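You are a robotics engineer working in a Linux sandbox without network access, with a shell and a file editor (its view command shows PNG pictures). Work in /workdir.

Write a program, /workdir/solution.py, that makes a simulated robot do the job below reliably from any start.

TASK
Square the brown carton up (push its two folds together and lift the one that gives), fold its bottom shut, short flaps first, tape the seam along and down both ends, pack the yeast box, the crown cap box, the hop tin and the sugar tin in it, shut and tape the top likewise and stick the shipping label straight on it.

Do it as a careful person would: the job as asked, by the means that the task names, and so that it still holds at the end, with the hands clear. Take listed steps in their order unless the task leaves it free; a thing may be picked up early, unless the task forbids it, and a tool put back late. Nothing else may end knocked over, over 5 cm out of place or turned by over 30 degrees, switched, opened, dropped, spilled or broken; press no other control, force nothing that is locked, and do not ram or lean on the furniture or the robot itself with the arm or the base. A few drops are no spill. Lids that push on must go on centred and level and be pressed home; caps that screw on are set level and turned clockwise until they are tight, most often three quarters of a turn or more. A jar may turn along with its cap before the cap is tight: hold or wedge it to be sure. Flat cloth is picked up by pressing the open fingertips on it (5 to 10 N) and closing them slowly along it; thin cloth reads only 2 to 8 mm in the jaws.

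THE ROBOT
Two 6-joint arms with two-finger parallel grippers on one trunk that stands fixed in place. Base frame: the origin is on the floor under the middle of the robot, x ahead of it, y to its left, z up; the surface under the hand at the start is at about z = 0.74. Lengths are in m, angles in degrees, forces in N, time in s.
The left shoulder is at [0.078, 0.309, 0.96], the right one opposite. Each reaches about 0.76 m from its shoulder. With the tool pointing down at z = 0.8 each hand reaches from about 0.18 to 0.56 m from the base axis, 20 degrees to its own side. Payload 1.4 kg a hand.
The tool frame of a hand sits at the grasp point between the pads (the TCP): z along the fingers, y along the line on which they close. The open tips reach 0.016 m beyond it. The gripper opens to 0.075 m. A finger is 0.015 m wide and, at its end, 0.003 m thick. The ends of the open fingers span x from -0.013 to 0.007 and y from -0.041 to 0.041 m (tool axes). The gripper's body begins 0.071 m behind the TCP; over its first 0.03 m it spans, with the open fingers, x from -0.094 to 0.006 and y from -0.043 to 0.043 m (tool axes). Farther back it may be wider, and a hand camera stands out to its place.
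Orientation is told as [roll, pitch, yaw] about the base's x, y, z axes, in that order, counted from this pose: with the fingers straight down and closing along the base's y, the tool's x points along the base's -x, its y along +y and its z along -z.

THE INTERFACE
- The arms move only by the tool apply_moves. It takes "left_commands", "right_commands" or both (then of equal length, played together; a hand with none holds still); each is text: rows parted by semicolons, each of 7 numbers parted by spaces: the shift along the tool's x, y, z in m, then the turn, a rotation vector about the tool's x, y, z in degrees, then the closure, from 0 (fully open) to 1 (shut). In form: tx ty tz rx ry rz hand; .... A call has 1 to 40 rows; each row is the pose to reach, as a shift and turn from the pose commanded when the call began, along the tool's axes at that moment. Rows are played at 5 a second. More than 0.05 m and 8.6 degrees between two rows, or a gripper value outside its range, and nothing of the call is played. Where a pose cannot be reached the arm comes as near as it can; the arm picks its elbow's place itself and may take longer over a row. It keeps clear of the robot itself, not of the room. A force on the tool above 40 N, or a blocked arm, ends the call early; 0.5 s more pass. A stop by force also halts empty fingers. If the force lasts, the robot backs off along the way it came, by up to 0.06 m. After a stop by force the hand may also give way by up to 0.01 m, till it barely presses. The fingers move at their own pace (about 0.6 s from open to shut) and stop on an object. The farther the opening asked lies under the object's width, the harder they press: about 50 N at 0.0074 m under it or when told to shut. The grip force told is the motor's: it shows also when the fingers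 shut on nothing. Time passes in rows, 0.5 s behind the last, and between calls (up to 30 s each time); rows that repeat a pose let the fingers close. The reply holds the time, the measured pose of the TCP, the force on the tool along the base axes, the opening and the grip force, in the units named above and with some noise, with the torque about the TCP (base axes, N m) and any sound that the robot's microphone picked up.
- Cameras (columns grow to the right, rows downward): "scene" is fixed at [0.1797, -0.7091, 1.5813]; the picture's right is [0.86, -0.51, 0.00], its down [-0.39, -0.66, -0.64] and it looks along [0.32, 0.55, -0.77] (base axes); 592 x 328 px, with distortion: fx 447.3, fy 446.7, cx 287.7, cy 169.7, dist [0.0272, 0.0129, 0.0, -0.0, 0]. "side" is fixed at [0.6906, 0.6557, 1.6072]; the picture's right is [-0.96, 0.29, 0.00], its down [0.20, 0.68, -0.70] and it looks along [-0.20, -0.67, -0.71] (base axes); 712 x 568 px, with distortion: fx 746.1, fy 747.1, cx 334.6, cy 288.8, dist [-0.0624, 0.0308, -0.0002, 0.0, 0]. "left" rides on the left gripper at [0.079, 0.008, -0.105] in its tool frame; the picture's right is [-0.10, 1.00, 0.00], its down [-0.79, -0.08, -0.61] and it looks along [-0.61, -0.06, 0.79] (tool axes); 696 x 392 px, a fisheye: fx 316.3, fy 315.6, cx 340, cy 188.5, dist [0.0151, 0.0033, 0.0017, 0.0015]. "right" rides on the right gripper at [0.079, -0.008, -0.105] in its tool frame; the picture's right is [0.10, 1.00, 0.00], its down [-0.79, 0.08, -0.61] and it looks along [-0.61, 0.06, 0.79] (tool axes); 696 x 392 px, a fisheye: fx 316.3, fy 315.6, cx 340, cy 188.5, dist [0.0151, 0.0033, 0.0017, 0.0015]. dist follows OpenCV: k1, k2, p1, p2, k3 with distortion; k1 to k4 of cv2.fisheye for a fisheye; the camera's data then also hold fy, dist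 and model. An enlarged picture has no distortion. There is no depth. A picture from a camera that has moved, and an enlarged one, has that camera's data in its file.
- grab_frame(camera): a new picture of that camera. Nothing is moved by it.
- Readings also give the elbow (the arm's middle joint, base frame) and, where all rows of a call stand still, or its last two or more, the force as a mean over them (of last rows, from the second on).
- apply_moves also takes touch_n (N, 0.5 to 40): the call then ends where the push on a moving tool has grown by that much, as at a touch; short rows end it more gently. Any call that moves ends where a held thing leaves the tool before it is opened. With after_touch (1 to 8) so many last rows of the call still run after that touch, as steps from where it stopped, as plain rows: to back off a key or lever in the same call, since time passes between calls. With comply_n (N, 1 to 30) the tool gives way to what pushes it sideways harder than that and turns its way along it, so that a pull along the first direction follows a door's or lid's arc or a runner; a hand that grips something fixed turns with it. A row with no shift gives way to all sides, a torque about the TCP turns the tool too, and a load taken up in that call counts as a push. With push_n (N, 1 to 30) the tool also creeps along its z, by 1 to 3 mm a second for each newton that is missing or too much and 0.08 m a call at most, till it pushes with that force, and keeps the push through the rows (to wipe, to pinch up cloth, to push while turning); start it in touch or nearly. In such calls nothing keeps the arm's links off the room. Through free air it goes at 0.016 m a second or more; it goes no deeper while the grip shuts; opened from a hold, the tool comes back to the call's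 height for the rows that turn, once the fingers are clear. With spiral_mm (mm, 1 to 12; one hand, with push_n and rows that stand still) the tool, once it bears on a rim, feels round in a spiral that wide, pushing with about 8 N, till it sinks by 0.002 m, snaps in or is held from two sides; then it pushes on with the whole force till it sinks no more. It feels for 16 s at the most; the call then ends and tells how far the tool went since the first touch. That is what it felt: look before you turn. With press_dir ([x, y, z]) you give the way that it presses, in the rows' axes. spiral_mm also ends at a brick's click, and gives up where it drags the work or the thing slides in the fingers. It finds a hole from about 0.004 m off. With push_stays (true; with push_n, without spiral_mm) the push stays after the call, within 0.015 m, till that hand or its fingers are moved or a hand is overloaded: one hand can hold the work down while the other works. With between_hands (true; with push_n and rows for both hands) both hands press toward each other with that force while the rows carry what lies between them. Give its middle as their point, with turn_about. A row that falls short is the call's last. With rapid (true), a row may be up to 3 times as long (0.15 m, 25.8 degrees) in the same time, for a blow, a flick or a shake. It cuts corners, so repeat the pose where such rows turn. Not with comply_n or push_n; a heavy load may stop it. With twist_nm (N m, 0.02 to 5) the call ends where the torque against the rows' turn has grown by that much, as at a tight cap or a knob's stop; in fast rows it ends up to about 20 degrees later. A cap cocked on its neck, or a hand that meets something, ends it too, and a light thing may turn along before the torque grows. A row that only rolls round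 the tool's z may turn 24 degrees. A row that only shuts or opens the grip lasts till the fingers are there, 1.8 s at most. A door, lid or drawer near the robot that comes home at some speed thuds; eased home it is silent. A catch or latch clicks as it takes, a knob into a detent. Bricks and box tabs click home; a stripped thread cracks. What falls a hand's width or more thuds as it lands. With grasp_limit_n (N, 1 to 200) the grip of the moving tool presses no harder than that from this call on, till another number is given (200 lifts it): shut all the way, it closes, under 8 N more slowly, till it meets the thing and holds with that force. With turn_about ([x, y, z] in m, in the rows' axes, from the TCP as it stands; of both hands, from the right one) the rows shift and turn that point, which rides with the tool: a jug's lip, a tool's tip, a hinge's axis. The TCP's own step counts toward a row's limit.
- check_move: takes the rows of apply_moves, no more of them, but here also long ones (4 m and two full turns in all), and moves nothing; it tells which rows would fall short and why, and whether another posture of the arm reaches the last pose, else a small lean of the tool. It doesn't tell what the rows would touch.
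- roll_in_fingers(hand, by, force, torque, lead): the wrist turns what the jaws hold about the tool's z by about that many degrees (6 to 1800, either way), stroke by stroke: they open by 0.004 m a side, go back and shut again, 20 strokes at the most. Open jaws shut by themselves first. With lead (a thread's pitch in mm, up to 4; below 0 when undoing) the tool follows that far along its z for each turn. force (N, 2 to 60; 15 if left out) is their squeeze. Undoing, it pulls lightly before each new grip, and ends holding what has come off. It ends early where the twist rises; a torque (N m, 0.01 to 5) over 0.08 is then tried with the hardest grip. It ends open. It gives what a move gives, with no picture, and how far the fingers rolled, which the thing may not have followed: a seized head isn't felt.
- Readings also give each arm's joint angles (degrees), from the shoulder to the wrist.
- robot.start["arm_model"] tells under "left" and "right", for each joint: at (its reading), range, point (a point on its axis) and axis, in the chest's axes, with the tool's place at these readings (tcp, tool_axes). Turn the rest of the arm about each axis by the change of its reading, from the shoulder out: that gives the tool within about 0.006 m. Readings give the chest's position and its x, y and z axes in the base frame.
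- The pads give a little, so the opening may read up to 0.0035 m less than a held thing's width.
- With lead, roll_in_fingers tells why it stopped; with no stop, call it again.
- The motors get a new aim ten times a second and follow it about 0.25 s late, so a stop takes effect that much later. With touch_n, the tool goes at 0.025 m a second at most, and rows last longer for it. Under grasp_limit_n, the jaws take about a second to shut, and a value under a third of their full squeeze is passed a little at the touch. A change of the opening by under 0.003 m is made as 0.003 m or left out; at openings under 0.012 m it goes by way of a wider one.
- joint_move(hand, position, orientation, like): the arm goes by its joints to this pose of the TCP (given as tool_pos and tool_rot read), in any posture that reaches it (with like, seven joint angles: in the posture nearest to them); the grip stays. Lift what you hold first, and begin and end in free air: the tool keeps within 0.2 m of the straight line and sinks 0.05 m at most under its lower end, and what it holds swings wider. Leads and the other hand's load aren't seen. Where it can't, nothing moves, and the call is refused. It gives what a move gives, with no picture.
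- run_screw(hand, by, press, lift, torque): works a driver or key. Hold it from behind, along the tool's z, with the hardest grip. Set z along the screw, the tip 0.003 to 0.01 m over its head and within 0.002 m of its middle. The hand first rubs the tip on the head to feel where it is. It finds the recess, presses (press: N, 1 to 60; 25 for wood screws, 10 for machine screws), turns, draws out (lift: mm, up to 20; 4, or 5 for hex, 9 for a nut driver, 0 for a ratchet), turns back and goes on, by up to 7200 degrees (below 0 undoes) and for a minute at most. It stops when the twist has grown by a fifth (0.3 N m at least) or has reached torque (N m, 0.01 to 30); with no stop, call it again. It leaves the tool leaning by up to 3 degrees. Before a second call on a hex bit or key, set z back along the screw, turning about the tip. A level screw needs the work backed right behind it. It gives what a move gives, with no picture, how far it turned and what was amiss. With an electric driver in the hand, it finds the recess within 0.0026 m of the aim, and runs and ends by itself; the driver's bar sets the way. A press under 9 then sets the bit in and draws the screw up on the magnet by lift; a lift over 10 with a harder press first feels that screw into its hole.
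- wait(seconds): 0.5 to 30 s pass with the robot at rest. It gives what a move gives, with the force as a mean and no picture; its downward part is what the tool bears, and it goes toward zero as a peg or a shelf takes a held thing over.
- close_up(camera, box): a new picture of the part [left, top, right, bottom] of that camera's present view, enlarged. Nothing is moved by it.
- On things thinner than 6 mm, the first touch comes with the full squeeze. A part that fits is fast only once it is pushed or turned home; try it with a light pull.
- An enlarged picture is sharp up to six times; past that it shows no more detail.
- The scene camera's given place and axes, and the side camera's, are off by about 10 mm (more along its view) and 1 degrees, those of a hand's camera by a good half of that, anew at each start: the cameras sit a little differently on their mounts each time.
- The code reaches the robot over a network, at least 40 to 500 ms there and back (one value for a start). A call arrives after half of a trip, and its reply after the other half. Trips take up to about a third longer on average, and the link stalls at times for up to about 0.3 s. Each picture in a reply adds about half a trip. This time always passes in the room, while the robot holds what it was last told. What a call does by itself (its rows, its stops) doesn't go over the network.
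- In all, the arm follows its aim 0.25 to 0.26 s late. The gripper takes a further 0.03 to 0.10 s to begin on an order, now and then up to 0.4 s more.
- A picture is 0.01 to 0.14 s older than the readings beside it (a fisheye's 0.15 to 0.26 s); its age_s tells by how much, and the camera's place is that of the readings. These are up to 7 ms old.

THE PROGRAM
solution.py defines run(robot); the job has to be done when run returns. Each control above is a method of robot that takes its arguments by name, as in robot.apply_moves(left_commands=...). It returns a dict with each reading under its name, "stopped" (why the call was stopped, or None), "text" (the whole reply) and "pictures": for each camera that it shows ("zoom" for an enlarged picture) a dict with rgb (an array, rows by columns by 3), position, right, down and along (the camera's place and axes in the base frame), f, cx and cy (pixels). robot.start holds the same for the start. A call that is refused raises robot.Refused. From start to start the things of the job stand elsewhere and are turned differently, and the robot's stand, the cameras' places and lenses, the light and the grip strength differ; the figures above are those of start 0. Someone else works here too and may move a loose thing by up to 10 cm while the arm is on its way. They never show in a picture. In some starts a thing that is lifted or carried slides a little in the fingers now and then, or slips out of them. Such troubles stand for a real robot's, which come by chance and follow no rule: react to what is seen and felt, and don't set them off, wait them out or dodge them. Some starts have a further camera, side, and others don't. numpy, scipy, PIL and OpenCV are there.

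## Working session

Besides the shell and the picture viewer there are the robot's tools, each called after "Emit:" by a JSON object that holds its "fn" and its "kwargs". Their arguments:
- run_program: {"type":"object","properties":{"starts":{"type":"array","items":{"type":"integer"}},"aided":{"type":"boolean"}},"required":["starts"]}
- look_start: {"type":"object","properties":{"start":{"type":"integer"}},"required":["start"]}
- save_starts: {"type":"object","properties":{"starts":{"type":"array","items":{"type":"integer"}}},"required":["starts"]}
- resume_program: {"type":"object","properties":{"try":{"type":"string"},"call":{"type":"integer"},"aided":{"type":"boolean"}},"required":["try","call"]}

Start 0 reads:
time_s: 0.0
left_tool_pos: [0.2786, 0.4376, 0.9576]
left_tool_rot: [1.2, 0.2, 0.2]
left_contact_force: [-1.1, 0.6, 1.1]
left_ft_torque: [0.04, -0.01, 0.0]
left_finger_gap: 0.075
left_grip_force: 0.2
left_joint angles: [-27.1, 5.2, 0.0, 104.3, 70.2, 91.1, -26.9]
left_elbow: [0.099, 0.32, 1.2231]
right_tool_pos: [0.2803, -0.1815, 1.0288]
right_tool_rot: [0.5, -0.2, -0.1]
right_contact_force: [-0.3, -0.4, -0.2]
right_ft_torque: [0.04, -0.01, 0.01]
right_finger_gap: 0.075
right_grip_force: 0.1
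right_joint angles: [23.9, 4.4, 0.0, 88.9, 86.4, 89.6, 24.0]
right_elbow: [0.0971, -0.2839, 1.223]
chest position: [-0.0001, -0.0001, 0.9599]
chest axes: [[1.0, 0.0, 0.0], [0.0, 1.0, 0.0], [0.0, 0.0, 1.0]]
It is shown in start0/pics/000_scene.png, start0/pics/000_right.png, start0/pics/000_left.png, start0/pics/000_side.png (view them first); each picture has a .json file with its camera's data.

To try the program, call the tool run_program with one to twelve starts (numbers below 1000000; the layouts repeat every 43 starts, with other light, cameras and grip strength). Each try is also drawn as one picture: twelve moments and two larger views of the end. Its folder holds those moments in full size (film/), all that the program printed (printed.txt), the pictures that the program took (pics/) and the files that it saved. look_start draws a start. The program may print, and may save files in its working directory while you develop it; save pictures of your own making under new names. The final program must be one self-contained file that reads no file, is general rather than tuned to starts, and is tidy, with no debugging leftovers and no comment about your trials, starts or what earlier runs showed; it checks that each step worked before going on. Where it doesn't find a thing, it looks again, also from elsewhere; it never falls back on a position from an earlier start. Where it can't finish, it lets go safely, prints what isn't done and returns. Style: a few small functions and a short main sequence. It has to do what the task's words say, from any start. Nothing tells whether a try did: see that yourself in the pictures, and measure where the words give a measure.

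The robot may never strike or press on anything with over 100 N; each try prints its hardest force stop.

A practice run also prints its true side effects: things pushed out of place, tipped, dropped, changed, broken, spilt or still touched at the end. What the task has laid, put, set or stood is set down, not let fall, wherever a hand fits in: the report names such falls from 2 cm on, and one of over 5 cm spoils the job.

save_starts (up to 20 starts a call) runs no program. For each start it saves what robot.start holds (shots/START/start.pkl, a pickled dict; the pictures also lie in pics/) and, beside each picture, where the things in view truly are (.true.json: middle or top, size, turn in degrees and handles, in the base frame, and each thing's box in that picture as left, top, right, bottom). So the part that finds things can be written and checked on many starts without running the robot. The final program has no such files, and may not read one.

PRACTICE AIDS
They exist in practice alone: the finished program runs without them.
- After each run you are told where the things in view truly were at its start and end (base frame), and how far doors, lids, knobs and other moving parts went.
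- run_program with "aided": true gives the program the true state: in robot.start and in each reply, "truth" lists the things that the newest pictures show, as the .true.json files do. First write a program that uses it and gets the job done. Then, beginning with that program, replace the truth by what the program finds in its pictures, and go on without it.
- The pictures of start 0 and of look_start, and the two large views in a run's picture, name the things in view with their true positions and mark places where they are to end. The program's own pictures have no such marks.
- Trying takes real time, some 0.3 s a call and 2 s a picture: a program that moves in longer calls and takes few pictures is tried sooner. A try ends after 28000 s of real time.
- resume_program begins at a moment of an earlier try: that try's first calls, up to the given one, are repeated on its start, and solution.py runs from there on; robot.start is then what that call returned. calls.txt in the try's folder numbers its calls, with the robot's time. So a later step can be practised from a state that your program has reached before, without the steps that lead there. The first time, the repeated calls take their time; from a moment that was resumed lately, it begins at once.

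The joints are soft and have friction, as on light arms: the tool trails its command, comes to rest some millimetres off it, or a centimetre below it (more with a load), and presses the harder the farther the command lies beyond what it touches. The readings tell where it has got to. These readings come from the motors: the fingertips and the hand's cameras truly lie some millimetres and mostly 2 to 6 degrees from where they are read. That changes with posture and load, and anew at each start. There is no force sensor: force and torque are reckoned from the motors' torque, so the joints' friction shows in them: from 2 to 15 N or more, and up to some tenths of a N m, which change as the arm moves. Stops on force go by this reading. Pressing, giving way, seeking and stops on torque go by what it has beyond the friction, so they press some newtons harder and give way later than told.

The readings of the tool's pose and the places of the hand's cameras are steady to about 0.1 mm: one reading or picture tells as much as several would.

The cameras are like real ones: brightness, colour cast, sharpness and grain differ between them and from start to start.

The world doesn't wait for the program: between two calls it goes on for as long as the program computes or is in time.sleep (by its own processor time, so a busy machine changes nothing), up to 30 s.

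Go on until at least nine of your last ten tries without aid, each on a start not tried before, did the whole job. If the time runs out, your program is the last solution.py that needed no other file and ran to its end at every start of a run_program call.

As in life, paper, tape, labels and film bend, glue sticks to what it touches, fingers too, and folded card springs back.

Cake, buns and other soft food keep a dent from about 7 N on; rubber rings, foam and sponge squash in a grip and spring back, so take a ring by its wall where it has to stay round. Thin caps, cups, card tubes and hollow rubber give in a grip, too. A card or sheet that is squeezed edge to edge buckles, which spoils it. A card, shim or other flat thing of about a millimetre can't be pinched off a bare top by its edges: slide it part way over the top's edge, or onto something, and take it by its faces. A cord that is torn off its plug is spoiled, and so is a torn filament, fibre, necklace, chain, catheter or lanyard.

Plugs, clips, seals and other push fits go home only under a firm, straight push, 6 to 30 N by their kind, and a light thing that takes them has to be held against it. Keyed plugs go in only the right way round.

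```bash
cd /workdir; ls -laR . | head -50; cat start0/pics/*.json; nproc; free -g; python3 -c "import cv2, scipy, numpy, PIL; print(cv2.__version__, scipy.__version__, numpy.__version__)"; python3 --version; pip list 2>/dev/null
```

```text
.:
total 16
drwxr-xr-x  4 agent agent 4096 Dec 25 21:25 .
drwxr-xr-x 22 root  root  4096 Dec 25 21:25 ..
drwxr-xr-x  2 agent agent 4096 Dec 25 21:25 pics
drwxr-xr-x  3 agent agent 4096 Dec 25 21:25 start0

./pics:
total 8
drwxr-xr-x 2 agent agent 4096 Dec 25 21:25 .
drwxr-xr-x 4 agent agent 4096 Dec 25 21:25 ..

./start0:
total 12
drwxr-xr-x 3 agent agent 4096 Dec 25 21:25 .
drwxr-xr-x 4 agent agent 4096 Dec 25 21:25 ..
drwxr-xr-x 2 agent agent 4096 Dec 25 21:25 pics

./start0/pics:
total 1532
drwxr-xr-x 2 agent agent   4096 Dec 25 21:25 .
drwxr-xr-x 3 agent agent   4096 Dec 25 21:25 ..
-rw-r--r-- 1 agent agent    272 Jan  1  1970 000_left.json
-rw-r--r-- 1 agent agent 366691 Jan  1  1970 000_left.png
-rw-r--r-- 1 agent agent    273 Jan  1  1970 000_right.json
-rw-r--r-- 1 agent agent 339275 Jan  1  1970 000_right.png
-rw-r--r-- 1 agent agent    270 Jan  1  1970 000_scene.json
-rw-r--r-- 1 agent agent 296479 Jan  1  1970 000_scene.png
-rw-r--r-- 1 agent agent    273 Jan  1  1970 000_side.json
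-rw-r--r-- 1 agent agent 536320 Jan  1  1970 000_side.png
{"position": [0.1991, 0.4435, 1.062], "right": [0.0936, 0.9954, 0.0192], "down": [0.7894, -0.086, 0.6079], "along": [0.6067, -0.0418, -0.7938], "f": 316.3, "cx": 340.0, "cy": 188.5, "fy": 315.6, "dist": [0.0151, 0.0033, 0.0017, 0.0015], "model": "fisheye", "age_s": 0.252}{"position": [0.2012, -0.1907, 1.1338], "right": [-0.0964, 0.9953, 0.0082], "down": [0.7853, 0.071, 0.6151], "along": [0.6117, 0.0658, -0.7885], "f": 316.3, "cx": 340.0, "cy": 188.5, "fy": 315.6, "dist": [0.0151, 0.0033, 0.0017, 0.0015], "model": "fisheye", "age_s": 0.253}{"position": [0.1797, -0.7091, 1.5813], "right": [0.8604, -0.5096, 0.0], "down": [-0.3928, -0.6633, -0.637], "along": [0.3246, 0.5481, -0.7709], "f": 447.3, "cx": 287.7, "cy": 169.7, "fy": 446.7, "dist": [0.0272, 0.0129, 0.0, -0.0, 0], "model": "radial", "age_s": 0.135}{"position": [0.6906, 0.6557, 1.6072], "right": [-0.9576, 0.2879, 0.0], "down": [0.2044, 0.6798, -0.7044], "along": [-0.2028, -0.6745, -0.7098], "f": 746.1, "cx": 334.6, "cy": 288.8, "fy": 747.1, "dist": [-0.0624, 0.0308, -0.0002, 0.0, 0], "model": "radial", "age_s": 0.14}2
               total        used        free      shared  buff/cache   available
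Mem:               3           0           3           0           0           3
Swap:              0           0           0
4.12.0 1.16.1 2.3.5
Python 3.13.15
```

View /workdir/start0/pics/000_scene.png

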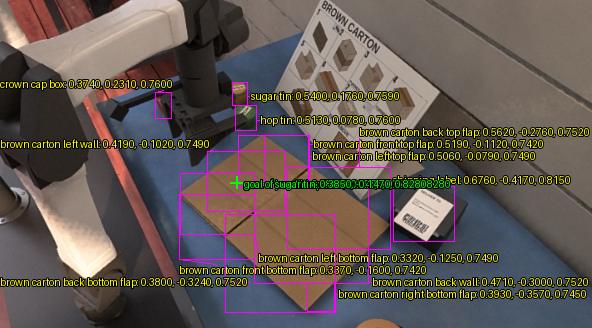

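View /workdir/start0/pics/000_side.png

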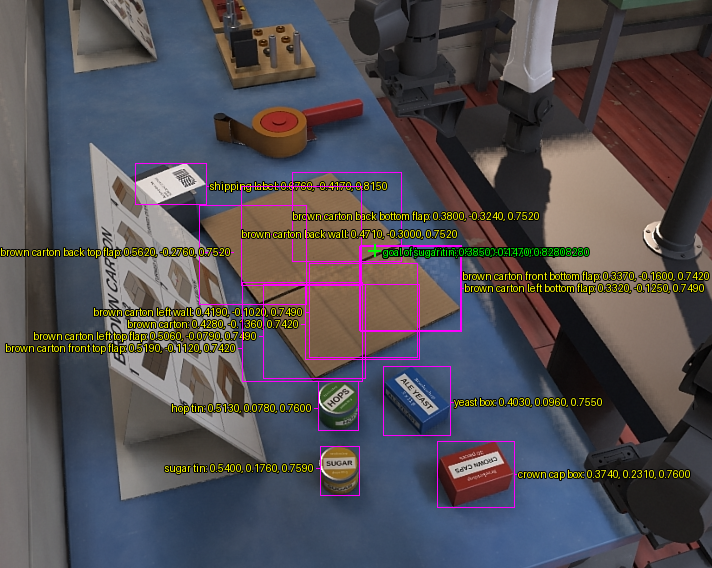

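View /workdir/start0/pics/000_left.png

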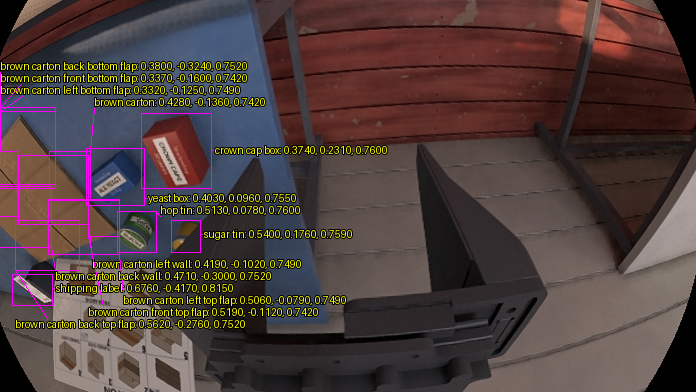

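View /workdir/start0/pics/000_right.png

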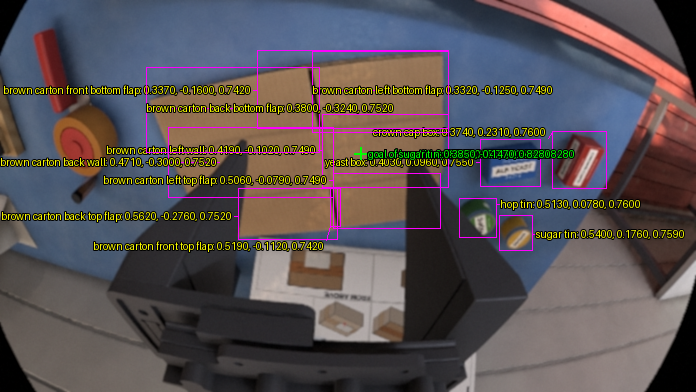

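Emit:
{"fn": "save_starts", "kwargs": {"starts": [0,1,2,3,4,5,6,7,8,9,10,11,12,13,14,15,16,17,18,19]}}

```text
shots/0: start.pkl, pics/000_scene.true.json, pics/000_right.true.json, pics/000_left.true.json, pics/000_side.true.json
shots/1: start.pkl, pics/000_scene.true.json, pics/000_right.true.json, pics/000_left.true.json, pics/000_side.true.json
shots/2: start.pkl, pics/000_scene.true.json, pics/000_right.true.json, pics/000_left.true.json, pics/000_side.true.json
shots/3: start.pkl, pics/000_scene.true.json, pics/000_right.true.json, pics/000_left.true.json, pics/000_side.true.json
shots/4: start.pkl, pics/000_scene.true.json, pics/000_right.true.json, pics/000_left.true.json, pics/000_side.true.json
shots/5: start.pkl, pics/000_scene.true.json, pics/000_right.true.json, pics/000_left.true.json, pics/000_side.true.json
shots/6: start.pkl, pics/000_scene.true.json, pics/000_right.true.json, pics/000_left.true.json, pics/000_side.true.json
shots/7: start.pkl, pics/000_scene.true.json, pics/000_right.true.json, pics/000_left.true.json, pics/000_side.true.json
shots/8: start.pkl, pics/000_scene.true.json, pics/000_right.true.json, pics/000_left.true.json, pics/000_side.true.json
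shots/9: start.pkl, pics/000_scene.true.json, pics/000_right.true.json, pics/000_left.true.json, pics/000_side.true.json
shots/10: start.pkl, pics/000_scene.true.json, pics/000_right.true.json, pics/000_left.true.json, pics/000_side.true.json
shots/11: start.pkl, pics/000_scene.true.json, pics/000_right.true.json, pics/000_left.true.json, pics/000_side.true.json
shots/12: start.pkl, pics/000_scene.true.json, pics/000_right.true.json, pics/000_left.true.json, pics/000_side.true.json
shots/13: start.pkl, pics/000_scene.true.json, pics/000_right.true.json, pics/000_left.true.json, pics/000_side.true.json
shots/14: start.pkl, pics/000_scene.true.json, pics/000_right.true.json, pics/000_left.true.json, pics/000_side.true.json
shots/15: start.pkl, pics/000_scene.true.json, pics/000_right.true.json, pics/000_left.true.json, pics/000_side.true.json
shots/16: start.pkl, pics/000_scene.true.json, pics/000_right.true.json, pics/000_left.true.json, pics/000_side.true.json
shots/17: start.pkl, pics/000_scene.true.json, pics/000_right.true.json, pics/000_left.true.json, pics/000_side.true.json
shots/18: start.pkl, pics/000_scene.true.json, pics/000_right.true.json, pics/000_left.true.json, pics/000_side.true.json
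shots/19: start.pkl, pics/000_scene.true.json, pics/000_right.true.json, pics/000_left.true.json, pics/000_side.true.json
```

Emit:
{"fn": "save_starts", "kwargs": {"starts": [20,21,22,23,24,25,26,27,28,29,30,31,32,33,34,35,36,37,38,39]}}

```text
shots/20: start.pkl, pics/000_scene.true.json, pics/000_right.true.json, pics/000_left.true.json, pics/000_side.true.json
shots/21: start.pkl, pics/000_scene.true.json, pics/000_right.true.json, pics/000_left.true.json, pics/000_side.true.json
shots/22: start.pkl, pics/000_scene.true.json, pics/000_right.true.json, pics/000_left.true.json, pics/000_side.true.json
shots/23: start.pkl, pics/000_scene.true.json, pics/000_right.true.json, pics/000_left.true.json, pics/000_side.true.json
shots/24: start.pkl, pics/000_scene.true.json, pics/000_right.true.json, pics/000_left.true.json, pics/000_side.true.json
shots/25: start.pkl, pics/000_scene.true.json, pics/000_right.true.json, pics/000_left.true.json, pics/000_side.true.json
shots/26: start.pkl, pics/000_scene.true.json, pics/000_right.true.json, pics/000_left.true.json, pics/000_side.true.json
shots/27: start.pkl, pics/000_scene.true.json, pics/000_right.true.json, pics/000_left.true.json, pics/000_side.true.json
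shots/28: start.pkl, pics/000_scene.true.json, pics/000_right.true.json, pics/000_left.true.json, pics/000_side.true.json
shots/29: start.pkl, pics/000_scene.true.json, pics/000_right.true.json, pics/000_left.true.json, pics/000_side.true.json
shots/30: start.pkl, pics/000_scene.true.json, pics/000_right.true.json, pics/000_left.true.json, pics/000_side.true.json
shots/31: start.pkl, pics/000_scene.true.json, pics/000_right.true.json, pics/000_left.true.json, pics/000_side.true.json
shots/32: start.pkl, pics/000_scene.true.json, pics/000_right.true.json, pics/000_left.true.json, pics/000_side.true.json
shots/33: start.pkl, pics/000_scene.true.json, pics/000_right.true.json, pics/000_left.true.json, pics/000_side.true.json
shots/34: start.pkl, pics/000_scene.true.json, pics/000_right.true.json, pics/000_left.true.json, pics/000_side.true.json
shots/35: start.pkl, pics/000_scene.true.json, pics/000_right.true.json, pics/000_left.true.json, pics/000_side.true.json
shots/36: start.pkl, pics/000_scene.true.json, pics/000_right.true.json, pics/000_left.true.json, pics/000_side.true.json
shots/37: start.pkl, pics/000_scene.true.json, pics/000_right.true.json, pics/000_left.true.json, pics/000_side.true.json
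shots/38: start.pkl, pics/000_scene.true.json, pics/000_right.true.json, pics/000_left.true.json, pics/000_side.true.json
shots/39: start.pkl, pics/000_scene.true.json, pics/000_right.true.json, pics/000_left.true.json, pics/000_side.true.json
```

Emit:
{"fn": "save_starts", "kwargs": {"starts": [40,41,42]}}

```text
shots/40: start.pkl, pics/000_scene.true.json, pics/000_right.true.json, pics/000_left.true.json, pics/000_side.true.json
shots/41: start.pkl, pics/000_scene.true.json, pics/000_right.true.json, pics/000_left.true.json, pics/000_side.true.json
shots/42: start.pkl, pics/000_scene.true.json, pics/000_right.true.json, pics/000_left.true.json, pics/000_side.true.json
```

```bash
cd /workdir; ls -R shots/0; python3 -c "
import json,pickle
d=json.load(open('shots/0/pics/000_side.true.json'))
for t in (d if isinstance(d,list) else d.items()): print(t)
s=pickle.load(open('shots/0/start.pkl','rb'))
for k,v in s.items():
    if k not in('pictures','text'): print(k,v)
print(s['pictures']['left'].keys())
"
```

```text
shots/0:
pics
start.pkl

shots/0/pics:
000_left.json
000_left.png
000_left.true.json
000_right.json
000_right.png
000_right.true.json
000_scene.json
000_scene.png
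000_scene.true.json
000_side.json
000_side.png
000_side.true.json
('time_s', 0.0)
('things', [{'name': 'brown carton', 'centre': [0.428, -0.136, 0.742], 'size': [0.24, 0.101, 0.004], 'yaw': -75.0, 'tilt': 0, 'foot_top_z': [0.74, 0.743], 'box': [305, 284, 419, 359]}, {'name': 'yeast box', 'centre': [0.403, 0.096, 0.755], 'size': [0.085, 0.05, 0.03], 'yaw': 109.0, 'tilt': 0, 'foot_top_z': [0.74, 0.77], 'box': [383, 366, 450, 435]}, {'name': 'brown carton inside', 'top': [0.385, -0.147, 0.828], 'size': [0.228, 0.158], 'yaw': -75.0}, {'name': 'crown cap box', 'centre': [0.374, 0.231, 0.76], 'size': [0.08, 0.052, 0.04], 'yaw': 2.0, 'tilt': 0, 'foot_top_z': [0.74, 0.78], 'box': [437, 441, 514, 507]}, {'name': 'hop tin', 'centre': [0.513, 0.078, 0.76], 'size': [0.054, 0.054, 0.04], 'yaw': -151.0, 'tilt': 0, 'foot_top_z': [0.74, 0.78], 'box': [318, 381, 358, 430]}, {'name': 'sugar tin', 'centre': [0.54, 0.176, 0.759], 'size': [0.05, 0.05, 0.038], 'yaw': 166.0, 'tilt': 0, 'foot_top_z': [0.74, 0.778], 'box': [320, 446, 359, 495]}, {'name': 'shipping label', 'centre': [0.676, -0.417, 0.815], 'size': [0.076, 0.114, 0.0], 'yaw': -71.0, 'tilt': 0, 'foot_top_z': [0.814, 0.816], 'box': [135, 163, 206, 204]}, {'name': 'brown carton left bottom flap', 'centre': [0.332, -0.125, 0.749], 'handles': [[0.305, -0.16, 0.75]], 'moves': 'turns', 'axis': [0.25, -0.97, 0.03], 'pivot': [0.374, -0.114, 0.749], 'now': 0.0, 'shut_open': [90.0, 0.0], 'box': [359, 246, 460, 330]}, {'name': 'brown carton front bottom flap', 'centre': [0.337, -0.16, 0.742], 'handles': [[0.294, -0.131, 0.742]], 'moves': 'turns', 'axis': [-0.25, 0.97, 0.0], 'pivot': [0.379, -0.149, 0.742], 'now': 0.0, 'shut_open': [90.0, 0.0], 'box': [360, 245, 461, 331]}, {'name': 'brown carton left wall', 'centre': [0.419, -0.102, 0.749], 'moves':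 'turns', 'axis': [-0.97, -0.25, 0.0], 'pivot': [0.44, -0.184, 0.75], 'now': 2.0, 'shut_open': [90.0, 0.0], 'box': [309, 263, 417, 357]}, {'name': 'brown carton back bottom flap', 'centre': [0.38, -0.324, 0.752], 'handles': [[0.356, -0.37, 0.752]], 'moves': 'turns', 'axis': [0.25, -0.97, 0.0], 'pivot': [0.422, -0.313, 0.752], 'now': 0.0, 'shut_open': [90.0, 0.0], 'box': [292, 172, 401, 261]}, {'name': 'brown carton right bottom flap', 'centre': [0.393, -0.357, 0.745], 'handles': [[0.352, -0.339, 0.744]], 'moves': 'turns', 'axis': [-0.25, 0.97, -0.03], 'pivot': [0.435, -0.346, 0.745], 'now': -0.0, 'shut_open': [90.0, 0.0]}, {'name': 'brown carton back wall', 'centre': [0.471, -0.3, 0.752], 'moves': 'turns', 'axis': [-0.97, -0.25, 0.0], 'pivot': [0.501, -0.416, 0.75], 'now': 178.0, 'shut_open': [90.0, 0.0], 'box': [241, 186, 361, 285]}, {'name': 'brown carton left top flap', 'centre': [0.506, -0.079, 0.749], 'handles': [[0.54, -0.07, 0.749]], 'moves': 'turns', 'axis': [-0.25, 0.97, -0.03], 'pivot': [0.464, -0.09, 0.749], 'now': 0.0, 'shut_open': [90.0, 0.0], 'box': [263, 284, 365, 378]}, {'name': 'brown carton front top flap', 'centre': [0.519, -0.112, 0.742], 'handles': [[0.552, -0.103, 0.742]], 'moves': 'turns', 'axis': [0.25, -0.97, 0.0], 'pivot': [0.477, -0.123, 0.742], 'now': 0.0, 'shut_open': [90.0, 0.0], 'box': [242, 282, 362, 381]}, {'name': 'brown carton back top flap', 'centre': [0.562, -0.276, 0.752], 'handles': [[0.595, -0.267, 0.752]], 'moves': 'turns', 'axis': [-0.25, 0.97, 0.0], 'pivot': [0.52, -0.287, 0.752], 'now': 0.0, 'shut_open': [90.0, 0.0], 'box': [199, 205, 306, 304]}])
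stopped None
time_s 0.0
left_tool_pos [0.2786, 0.4376, 0.9576]
left_tool_rot [1.2, 0.2, 0.2]
left_contact_force [-1.1, 0.6, 1.1]
left_ft_torque [0.04, -0.01, 0.0]
left_finger_gap 0.075
left_grip_force 0.2
left_joint angles [-27.1, 5.2, 0.0, 104.3, 70.2, 91.1, -26.9]
left_elbow [0.099, 0.32, 1.2231]
right_tool_pos [0.2803, -0.1815, 1.0288]
right_tool_rot [0.5, -0.2, -0.1]
right_contact_force [-0.3, -0.4, -0.2]
right_ft_torque [0.04, -0.01, 0.01]
right_finger_gap 0.075
right_grip_force 0.1
right_joint angles [23.9, 4.4, 0.0, 88.9, 86.4, 89.6, 24.0]
right_elbow [0.0971, -0.2839, 1.223]
chest position [-0.0001, -0.0001, 0.9599]
chest axes [[1.0, 0.0, 0.0], [0.0, 1.0, 0.0], [0.0, 0.0, 1.0]]
arm_model {'left': {'at': [-27.08, 5.24, 0.0, 104.26, 70.15, 91.12, -26.92], 'range': [[-148.0, 173.0], [-88.0, 118.0], [0.0, 0.0], [2.0, 175.0], [-88.0, 88.0], [2.0, 178.0], [-118.0, 118.0]], 'point': [[0.06, 0.3, -0.0409], [0.0778, 0.3091, 0.0], [0.0778, 0.3091, 0.0], [0.0993, 0.3201, 0.2629], [0.3227, 0.4343, 0.2377], [0.3583, 0.4525, 0.1639], [0.323, 0.4353, 0.1284]], 'axis': [[0.0, 0.0, -1.0], [-0.4553, 0.8904, 0.0], [0.0, 0.0, 0.0], [-0.4553, 0.8904, 0.0], [-0.4553, 0.8904, 0.0], [0.8903, 0.4553, 0.006], [0.0036, -0.0202, 0.9998]], 'slides': [False, False, False, False, False, False, False], 'tcp': [0.2785, 0.4378, -0.0024], 'tool_axes': [[-1.0, -0.0028, 0.0035], [-0.0028, 0.9998, 0.0202], [-0.0036, 0.0202, -0.9998]]}, 'right': {'at': [23.87, 4.36, 0.0, 88.91, 86.38, 89.59, 23.99], 'range': [[-148.0, 173.0], [-88.0, 118.0], [0.0, 0.0], [2.0, 175.0], [-88.0, 88.0], [2.0, 178.0], [-118.0, 118.0]], 'point': [[0.06, -0.3, -0.0409], [0.0783, -0.2919, 0.0], [0.0783, -0.2919, 0.0], [0.0966, -0.2838, 0.2632], [0.3234, -0.1834, 0.3092], [0.36, -0.1673, 0.2354], [0.324, -0.1829, 0.1999]], 'axis':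 [[0.0, 0.0, 1.0], [-0.4046, 0.9145, 0.0], [0.0, 0.0, 0.0], [-0.4046, 0.9145, 0.0], [-0.4046, 0.9145, 0.0], [-0.9145, -0.4046, -0.0061], [0.0027, 0.009, -1.0]], 'slides': [False, False, False, False, False, False, False], 'tcp': [0.2803, -0.1817, 0.0688], 'tool_axes': [[-1.0, 0.0021, -0.0027], [0.0021, 1.0, 0.009], [0.0027, 0.009, -1.0]]}}
dict_keys(['position', 'right', 'down', 'along', 'f', 'cx', 'cy', 'fy', 'dist', 'model', 'age_s', 'rgb'])
```

```bash
cd /workdir; cat > summ.py <<'E'
import json,pickle,glob
for s in range(43):
    T={}
    for f in glob.glob(f'shots/{s}/pics/*.true.json'):
        for t in json.load(open(f))['things']: T[t['name']]=t
    st=pickle.load(open(f'shots/{s}/start.pkl','rb'))
    c=T.get('brown carton'); i=T.get('brown carton inside'); l=T.get('shipping label')
    print(s,c and (c['centre'],c['size'],c['yaw']),i and i['size'],'L',l and (l['centre'],l['yaw']),len(st['pictures']))
E
python3 summ.py; python3 -c "
import pickle
s=pickle.load(open('shots/0/start.pkl','rb'));print(s['text'][:1500])"
```

```text
0 ([0.428, -0.136, 0.742], [0.24, 0.101, 0.004], -75.0) [0.228, 0.158] L ([0.676, -0.417, 0.815], -71.0) 4
1 ([0.485, -0.025, 0.742], [0.24, 0.101, 0.004], -102.0) [0.228, 0.158] L ([0.676, -0.269, 0.815], -113.0) 4
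2 ([0.496, 0.079, 0.742], [0.24, 0.101, 0.004], -99.0) [0.228, 0.158] L ([0.602, -0.32, 0.815], -124.0) 4
3 ([0.33, 0.075, 0.742], [0.24, 0.101, 0.004], -90.0) [0.228, 0.158] L ([0.515, -0.28, 0.815], -90.0) 4
4 ([0.43, -0.088, 0.742], [0.24, 0.101, 0.004], -68.0) [0.228, 0.158] L ([0.67, -0.387, 0.815], -113.0) 4
5 ([0.48, -0.025, 0.742], [0.24, 0.101, 0.004], -90.0) [0.228, 0.158] L ([0.665, -0.38, 0.815], -90.0) 4
6 ([0.457, 0.091, 0.742], [0.24, 0.101, 0.004], -95.0) [0.228, 0.158] L ([0.796, -0.194, 0.815], -111.0) 4
7 None [0.228, 0.158] L ([0.677, -0.335, 0.815], -55.0) 4
8 ([0.38, 0.025, 0.742], [0.24, 0.101, 0.004], -90.0) [0.228, 0.158] L ([0.565, -0.33, 0.815], -90.0) 4
9 ([0.461, 0.0, 0.742], [0.24, 0.101, 0.004], -100.0) [0.228, 0.158] L ([0.709, -0.298, 0.815], -91.0) 4
10 ([0.385, -0.033, 0.742], [0.24, 0.101, 0.004], -99.0) [0.228, 0.158] L ([0.641, -0.322, 0.815], -95.0) 4
11 ([0.43, -0.025, 0.742], [0.24, 0.101, 0.004], -90.0) [0.228, 0.158] L ([0.615, -0.38, 0.815], -90.0) 4
12 ([0.48, 0.075, 0.742], [0.24, 0.101, 0.004], -90.0) [0.228, 0.158] L ([0.665, -0.28, 0.815], -90.0) 4
13 ([0.331, 0.02, 0.742], [0.24, 0.101, 0.004], -84.0) [0.228, 0.158] L ([0.548, -0.447, 0.815], -87.0) 4
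14 ([0.426, 0.001, 0.742], [0.24, 0.101, 0.004], -59.0) [0.228, 0.158] L ([0.716, -0.347, 0.815], -60.0) 4
15 ([0.47, 0.005, 0.742], [0.24, 0.101, 0.004], -90.0) [0.228, 0.158] L ([0.648, -0.332, 0.815], -120.0) 4
16 ([0.378, 0.087, 0.742], [0.24, 0.101, 0.004], -69.0) [0.228, 0.158] L ([0.636, -0.381, 0.815], -100.0) 4
17 ([0.504, 0.02, 0.742], [0.24, 0.101, 0.004], -93.0) [0.228, 0.158] L ([0.686, -0.395, 0.815], -63.0) 4
18 ([0.351, -0.079, 0.742], [0.24, 0.101, 0.004], -78.0) [0.228, 0.158] L ([0.675, -0.421, 0.815], -70.0) 4
19 ([0.472, -0.078, 0.742], [0.24, 0.101, 0.004], -104.0) [0.228, 0.158] L ([0.653, -0.437, 0.815], -71.0) 4
20 ([0.451, 0.017, 0.742], [0.24, 0.101, 0.004], -79.0) [0.228, 0.158] L ([0.716, -0.36, 0.815], -53.0) 4
21 ([0.344, -0.054, 0.742], [0.24, 0.101, 0.004], -84.0) [0.228, 0.158] L ([0.655, -0.464, 0.815], -102.0) 4
22 ([0.38, 0.025, 0.742], [0.24, 0.101, 0.004], -90.0) [0.228, 0.158] L ([0.565, -0.33, 0.815], -90.0) 4
23 ([0.405, 0.035, 0.742], [0.24, 0.101, 0.004], -102.0) [0.228, 0.158] L ([0.646, -0.356, 0.815], -74.0) 4
24 ([0.456, -0.117, 0.742], [0.24, 0.101, 0.004], -99.0) [0.228, 0.158] L ([0.651, -0.48, 0.815], -98.0) 4
25 ([0.428, -0.124, 0.742], [0.24, 0.101, 0.004], -97.0) [0.228, 0.158] L ([0.607, -0.429, 0.815], -115.0) 4
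26 ([0.397, -0.036, 0.742], [0.24, 0.101, 0.004], -84.0) [0.228, 0.158] L ([0.669, -0.254, 0.815], -110.0) 4
27 ([0.48, -0.075, 0.742], [0.24, 0.101, 0.004], -90.0) [0.228, 0.158] L ([0.665, -0.43, 0.815], -90.0) 4
28 ([0.497, -0.087, 0.742], [0.24, 0.101, 0.004], -100.0) [0.228, 0.158] L ([0.671, -0.38, 0.815], -112.0) 4
29 None [0.228, 0.158] L ([0.681, -0.274, 0.815], -70.0) 4
30 ([0.33, 0.025, 0.742], [0.24, 0.101, 0.004], -90.0) [0.228, 0.158] L ([0.515, -0.33, 0.815], -90.0) 4
31 ([0.404, -0.044, 0.742], [0.24, 0.101, 0.004], -69.0) [0.228, 0.158] L ([0.728, -0.316, 0.815], -106.0) 4
32 ([0.332, 0.025, 0.742], [0.24, 0.101, 0.004], -70.0) [0.228, 0.158] L ([0.642, -0.249, 0.815], -117.0) 4
33 ([0.372, 0.014, 0.742], [0.24, 0.101, 0.004], -90.0) [0.228, 0.158] L ([0.602, -0.272, 0.815], -121.0) 4
34 ([0.414, 0.075, 0.742], [0.24, 0.101, 0.004], -88.0) [0.228, 0.158] L ([0.658, -0.247, 0.815], -111.0) 4
35 ([0.51, -0.013, 0.742], [0.24, 0.101, 0.004], -83.0) [0.228, 0.158] L ([0.682, -0.348, 0.815], -102.0) 4
36 ([0.389, -0.219, 0.742], [0.24, 0.101, 0.004], -84.0) [0.228, 0.158] L ([0.615, -0.48, 0.815], -90.0) 4
37 ([0.485, 0.172, 0.742], [0.24, 0.101, 0.004], -95.0) [0.228, 0.158] L ([0.735, -0.247, 0.815], -52.0) 4
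38 ([0.38, 0.025, 0.742], [0.24, 0.101, 0.004], -90.0) [0.228, 0.158] L ([0.565, -0.33, 0.815], -90.0) 4
39 ([0.406, 0.029, 0.742], [0.24, 0.101, 0.004], -87.0) [0.228, 0.158] L ([0.658, -0.27, 0.815], -68.0) 4
40 ([0.422, 0.008, 0.742], [0.24, 0.101, 0.004], -78.0) [0.228, 0.158] L ([0.643, -0.37, 0.815], -62.0) 4
41 ([0.38, -0.075, 0.742], [0.24, 0.101, 0.004], -90.0) [0.228, 0.158] L ([0.565, -0.43, 0.815], -90.0) 4
42 ([0.382, -0.098, 0.742], [0.24, 0.101, 0.004], -97.0) [0.228, 0.158] L ([0.69, -0.413, 0.815], -69.0) 4
time_s: 0.0
left_tool_pos: [0.2786, 0.4376, 0.9576]
left_tool_rot: [1.2, 0.2, 0.2]
left_contact_force: [-1.1, 0.6, 1.1]
left_ft_torque: [0.04, -0.01, 0.0]
left_finger_gap: 0.075
left_grip_force: 0.2
left_joint angles: [-27.1, 5.2, 0.0, 104.3, 70.2, 91.1, -26.9]
left_elbow: [0.099, 0.32, 1.2231]
right_tool_pos: [0.2803, -0.1815, 1.0288]
right_tool_rot: [0.5, -0.2, -0.1]
right_contact_force: [-0.3, -0.4, -0.2]
right_ft_torque: [0.04, -0.01, 0.01]
right_finger_gap: 0.075
right_grip_force: 0.1
right_joint angles: [23.9, 4.4, 0.0, 88.9, 86.4, 89.6, 24.0]
right_elbow: [0.0971, -0.2839, 1.223]
chest position: [-0.0001, -0.0001, 0.9599]
chest axes: [[1.0, 0.0, 0.0], [0.0, 1.0, 0.0], [0.0, 0.0, 1.0]]
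```

```bash
cd /workdir; python3 -c "
from PIL import Image
W=Image.new('RGB',(1800,1000))
for i,s in enumerate(range(0,6)):
    im=Image.open(f'shots/{s}/pics/000_side.png'); im.thumbnail((600,500)); W.paste(im,((i%3)*600,(i//3)*500))
W.save('m.png')"
```

```text
(no output)
```

View /workdir/m.png

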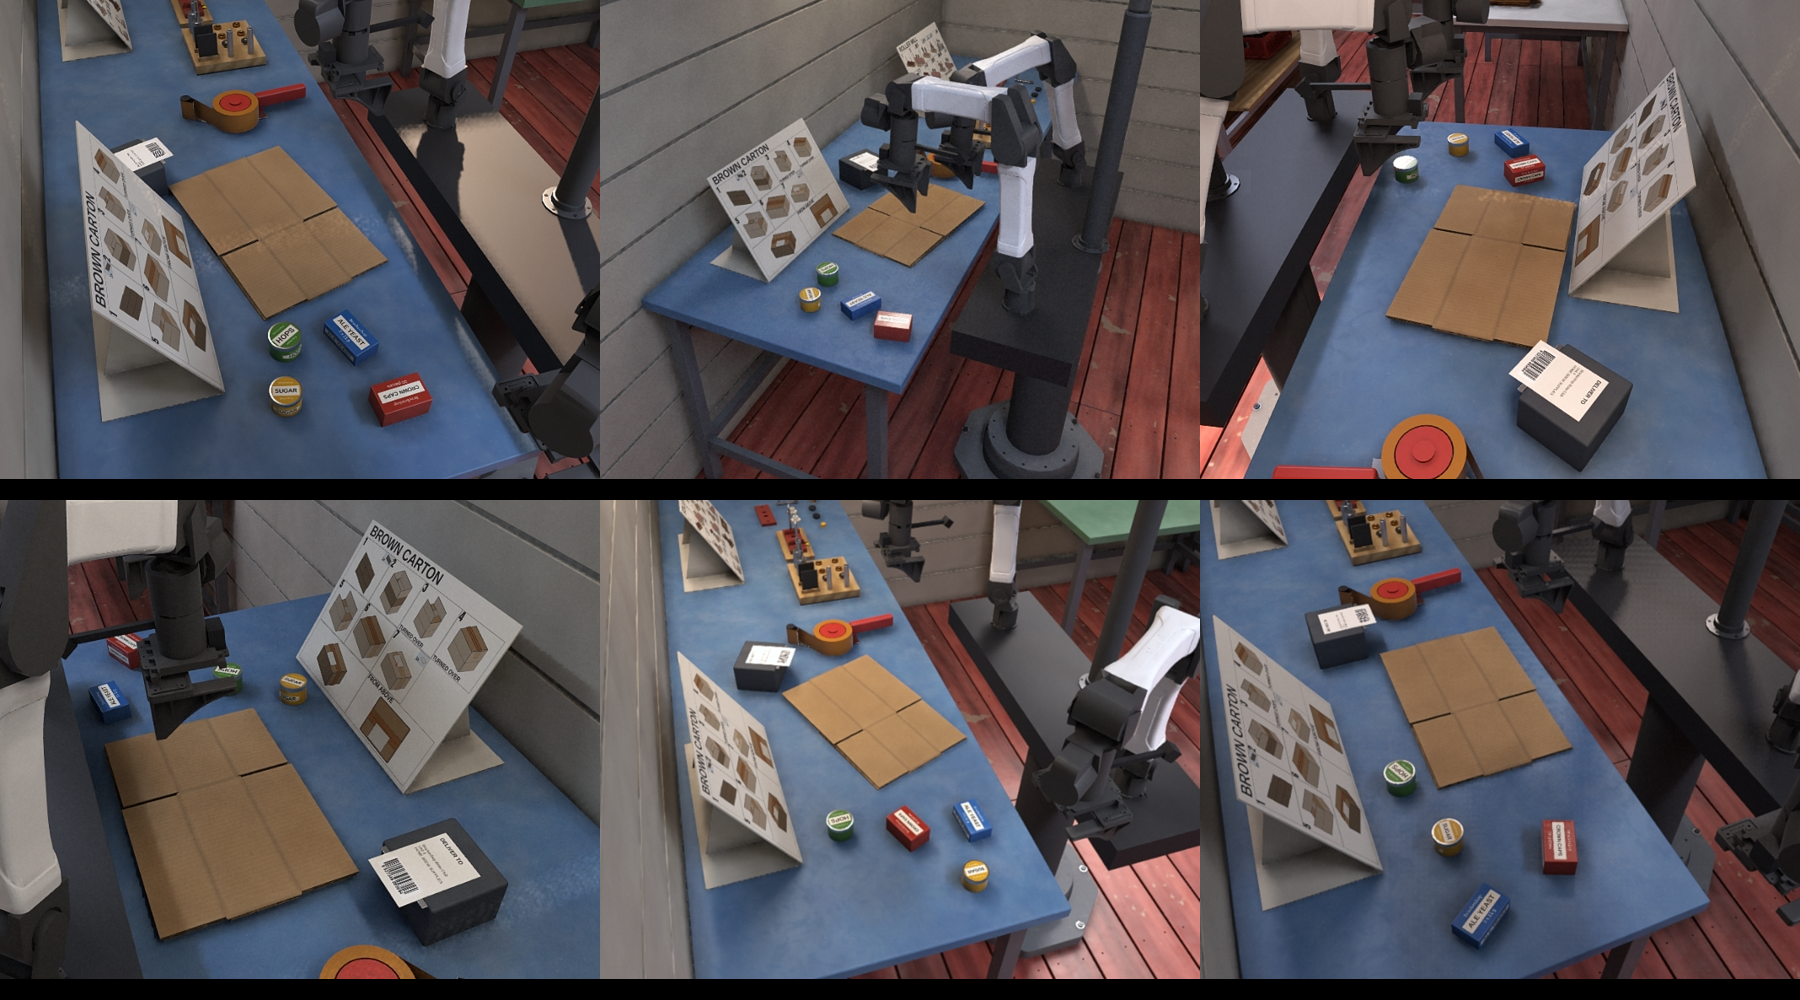

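```bash
cd /workdir; cat > solution.py <<'E'
from PIL import Image
def run(robot):
    print([ (t['name'],{k:v for k,v in t.items() if k not in('name','box')}) for t in robot.start['truth']] if isinstance(robot.start.get('truth'),list) else robot.start.get('truth'))
    print(dir(robot))
    for n,(cam,b) in enumerate([('side',[340,10,640,360]),('side',[380,330,640,540]),('side',[100,230,450,540])]):
        r=robot.close_up(camera=cam,box=b)
        Image.fromarray(r['pictures']['zoom']['rgb']).save(f'z{n}.png')
        print(r['text'])
E
```

```text
(no output)
```

Emit:
{"fn": "run_program", "kwargs": {"starts": [3], "aided": true}}

```text
start 3: the program ran to its end; ended at 1 s after 3 calls; force stops 0; side effects: none; picture: runs/004_start3/film.png
truly, at the start (base frame, m): brown carton middle [0.33, 0.075, 0.742], turned -90.0 degrees; yeast box middle [0.226, 0.296, 0.755], turned 98.0 degrees; brown carton inside top [0.285, 0.075, 0.828], turned -90.0 degrees; crown cap box middle [0.295, 0.454, 0.76], turned -67.0 degrees; hop tin middle [0.445, 0.276, 0.76], turned 141.0 degrees; sugar tin middle [0.546, 0.201, 0.759], turned -51.0 degrees; shipping label middle [0.515, -0.28, 0.815], turned -90.0 degrees; brown carton back bottom flap middle [0.236, -0.095, 0.752], turned to 0.0 degrees (shut 90.0, open 0.0); brown carton back wall middle [0.33, -0.095, 0.752], turned to 178.0 degrees (shut 90.0, open 0.0); brown carton right bottom flap middle [0.24, -0.13, 0.745], turned to -0.0 degrees (shut 90.0, open 0.0); brown carton front bottom flap middle [0.236, 0.075, 0.742], turned to 0.0 degrees (shut 90.0, open 0.0); brown carton right wall middle [0.33, -0.13, 0.745], turned to 2.0 degrees (shut 90.0, open 0.0); brown carton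 left bottom flap middle [0.24, 0.11, 0.749], turned to 0.0 degrees (shut 90.0, open 0.0); brown carton left wall middle [0.33, 0.11, 0.749], turned to 2.0 degrees (shut 90.0, open 0.0); brown carton back top flap middle [0.424, -0.095, 0.752], turned to 0.0 degrees (shut 90.0, open 0.0); brown carton right top flap middle [0.42, -0.13, 0.745], turned to -0.0 degrees (shut 90.0, open 0.0)
truly, at the end (base frame, m): brown carton middle [0.33, 0.075, 0.742], turned -90.0 degrees; yeast box middle [0.226, 0.296, 0.755], turned 98.0 degrees; brown carton inside top [0.285, 0.075, 0.828], turned -90.0 degrees; crown cap box middle [0.295, 0.454, 0.76], turned -67.0 degrees; hop tin middle [0.445, 0.276, 0.76], turned 141.0 degrees; sugar tin middle [0.546, 0.201, 0.759], turned -51.0 degrees; shipping label middle [0.515, -0.28, 0.815], turned -90.0 degrees; brown carton back bottom flap middle [0.236, -0.095, 0.752], turned to 0.0 degrees (shut 90.0, open 0.0); brown carton back wall middle [0.33, -0.095, 0.752], turned to 178.0 degrees (shut 90.0, open 0.0); brown carton right bottom flap middle [0.24, -0.13, 0.745], turned to -0.0 degrees (shut 90.0, open 0.0); brown carton front bottom flap middle [0.236, 0.075, 0.742], turned to 0.0 degrees (shut 90.0, open 0.0); brown carton right wall middle [0.33, -0.13, 0.745], turned to 2.0 degrees (shut 90.0, open 0.0); brown carton left bottom flap middle [0.24, 0.11, 0.749], turned to 0.0 degrees (shut 90.0, open 0.0); brown carton left wall middle [0.33, 0.11, 0.749], turned to 2.0 degrees (shut 90.0, open 0.0); brown carton back top flap middle [0.424, -0.095, 0.752], turned to 0.0 degrees (shut 90.0, open 0.0); brown carton right top flap middle [0.42, -0.13, 0.745], turned to -0.0 degrees (shut 90.0, open 0.0)
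truly, parts that move: brown carton back bottom flap turns from 90 (shut) to 0 (open) degrees: 0 at the start, 0 to 0 on the way, 0 at the end; brown carton back wall turns from 90 (shut) to 0 (open) degrees: 178 at the start, 178 to 178 on the way, 178 at the end; brown carton right bottom flap turns from 90 (shut) to 0 (open) degrees: -0 at the start, -0 to -0 on the way, -0 at the end; brown carton front bottom flap turns from 90 (shut) to 0 (open) degrees: 0 at the start, 0 to 0 on the way, 0 at the end; brown carton right wall turns from 90 (shut) to 0 (open) degrees: 2 at the start, 2 to 2 on the way, 2 at the end; brown carton left bottom flap turns from 90 (shut) to 0 (open) degrees: 0 at the start, 0 to 0 on the way, 0 at the end; brown carton left wall turns from 90 (shut) to 0 (open) degrees: 2 at the start, 2 to 2 on the way, 2 at the end; brown carton back top flap turns from 90 (shut) to 0 (open) degrees: 0 at the start, 0 to 0 on the way, 0 at the end
yaw': -90.0, 'tilt': 0, 'foot_top_z': [0.814, 0.816]}), ('brown carton back bottom flap', {'centre': [0.236, -0.095, 0.752], 'handles': [[0.201, -0.134, 0.752]], 'moves': 'turns', 'axis': [0.0, -1.0, 0.0], 'pivot': [0.279, -0.095, 0.752], 'now': 0.0, 'shut_open': [90.0, 0.0]}), ('brown carton back wall', {'centre': [0.33, -0.095, 0.752], 'moves': 'turns', 'axis': [-1.0, 0.0, 0.0], 'pivot': [0.33, -0.215, 0.75], 'now': 178.0, 'shut_open': [90.0, 0.0]}), ('brown carton right bottom flap', {'centre': [0.24, -0.13, 0.745], 'handles': [[0.205, -0.103, 0.744]], 'moves': 'turns', 'axis': [0.0, 1.0, -0.03], 'pivot': [0.283, -0.13, 0.745], 'now': -0.0, 'shut_open': [90.0, 0.0]}), ('brown carton front bottom flap', {'centre': [0.236, 0.075, 0.742], 'handles': [[0.201, 0.114, 0.742]], 'moves': 'turns', 'axis': [0.0, 1.0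, 0.0], 'pivot': [0.279, 0.075, 0.742], 'now': 0.0, 'shut_open': [90.0, 0.0]}), ('brown carton right wall', {'centre': [0.33, -0.13, 0.745], 'moves': 'turns', 'axis': [-1.0, 0.0, 0.0], 'pivot': [0.33, -0.045, 0.743], 'now': 2.0, 'shut_open': [90.0, 0.0]}), ('brown carton left bottom flap', {'centre': [0.24, 0.11, 0.749], 'handles': [[0.205, 0.083, 0.75]], 'moves': 'turns', 'axis': [0.0, -1.0, 0.03], 'pivot': [0.283, 0.11, 0.749], 'now': 0.0, 'shut_open': [90.0, 0.0]}), ('brown carton left wall', {'centre': [0.33, 0.11, 0.749], 'moves': 'turns', 'axis': [-1.0, 0.0, 0.0], 'pivot': [0.33, 0.025, 0.75], 'now': 2.0, 'shut_open': [90.0, 0.0]}), ('brown carton back top flap', {'centre': [0.424, -0.095, 0.752], 'handles': [[0.459, -0.095, 0.752]], 'moves': 'turns', 'axis': [0.0, 1.0, 0.0], 'pivot': [0.381, -0.095, 0.752], 'now': 0.0, 'shut_open': [90.0, 0.0]}), ('brown carton right top flap', {'centre': [0.42, -0.13, 0.745], 'handles': [[0.455, -0.13, 0.745]], 'moves': 'turns', 'axis': [0.0, -1.0, 0.03], 'pivot': [0.377, -0.13, 0.745], 'now': -0.0, 'shut_open': [90.0, 0.0]})]
['Refused', '__class__', '__delattr__', '__dict__', '__dir__', '__doc__', '__eq__', '__firstlineno__', '__format__', '__ge__', '__getattr__', '__getattribute__', '__getstate__', '__gt__', '__hash__', '__init__', '__init_subclass__', '__le__', '__lt__', '__module__', '__ne__', '__new__', '__reduce__', '__reduce_ex__', '__repr__', '__setattr__', '__sizeof__', '__static_attributes__', '__str__', '__subclasshook__', '__weakref__', '_answer', '_n', 'start']
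1.61 times; it has an f, cx and cy of its own
2.67 times; it has an f, cx and cy of its own
1.82 times; it has an f, cx and cy of its own
```

```bash
cd /workdir; ls -R runs/004_start3 | head -40; cat runs/004_start3/calls.txt; python3 -c "
from PIL import Image
import glob
W=Image.new('RGB',(1500,700))
x=0
for i in range(3):
    im=Image.open(glob.glob(f'runs/004_start3/**/z{i}.png',recursive=True)[0]); print(im.size)
"
```

```text
runs/004_start3:
calls.txt
film
film.png
pics
printed.txt
solution.py
z0.png
z1.png
z2.png

runs/004_start3/film:
00_0s.png
01_0s.png
02_0s.png
03_0s.png
04_0s.png
05_0s.png
06_1s.png
07_1s.png
08_1s.png
09_1s.png
10_1s.png
11_1s.png

runs/004_start3/pics:
000_left.json
000_left.png
000_right.json
000_right.png
000_scene.json
000_scene.png
000_side.json
000_side.png
001_zoom.json
001_zoom.png
002_zoom.json
002_zoom.png
003_zoom.json
003_zoom.png
1 0.1 s close_up
2 0.4 s close_up
3 0.8 s close_up
(712, 571)
(712, 571)
(712, 571)
```

View /workdir/runs/004_start3/film.png

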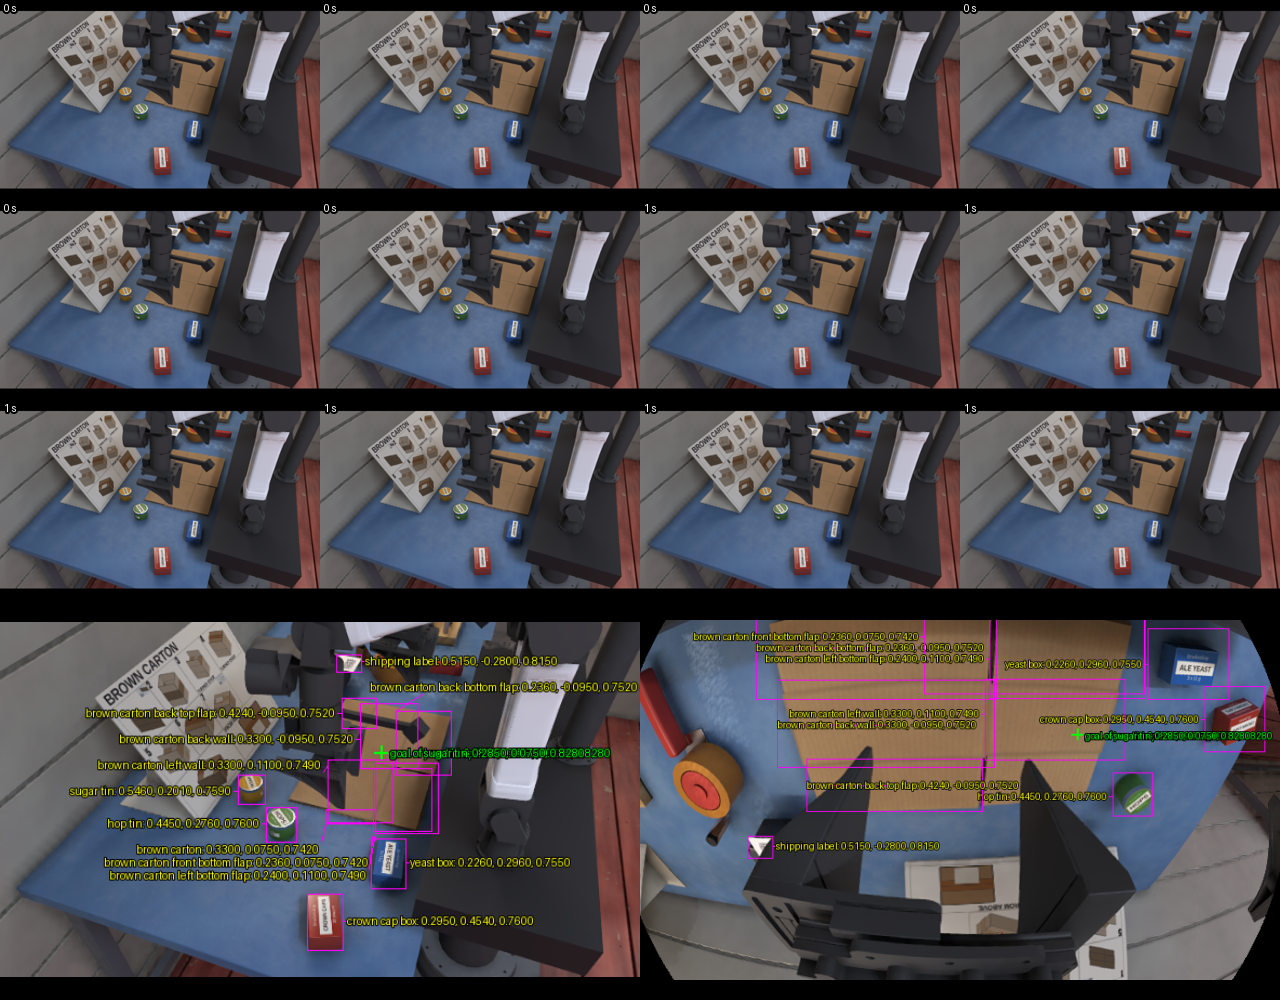

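```bash
cd /workdir; python3 -c "
from PIL import Image
W=Image.new('RGB',(1424,571))
for i in range(2):
    W.paste(Image.open(f'runs/004_start3/z{i}.png'),(712*i,0))
W.save('m.png')
"
```

```text
(no output)
```

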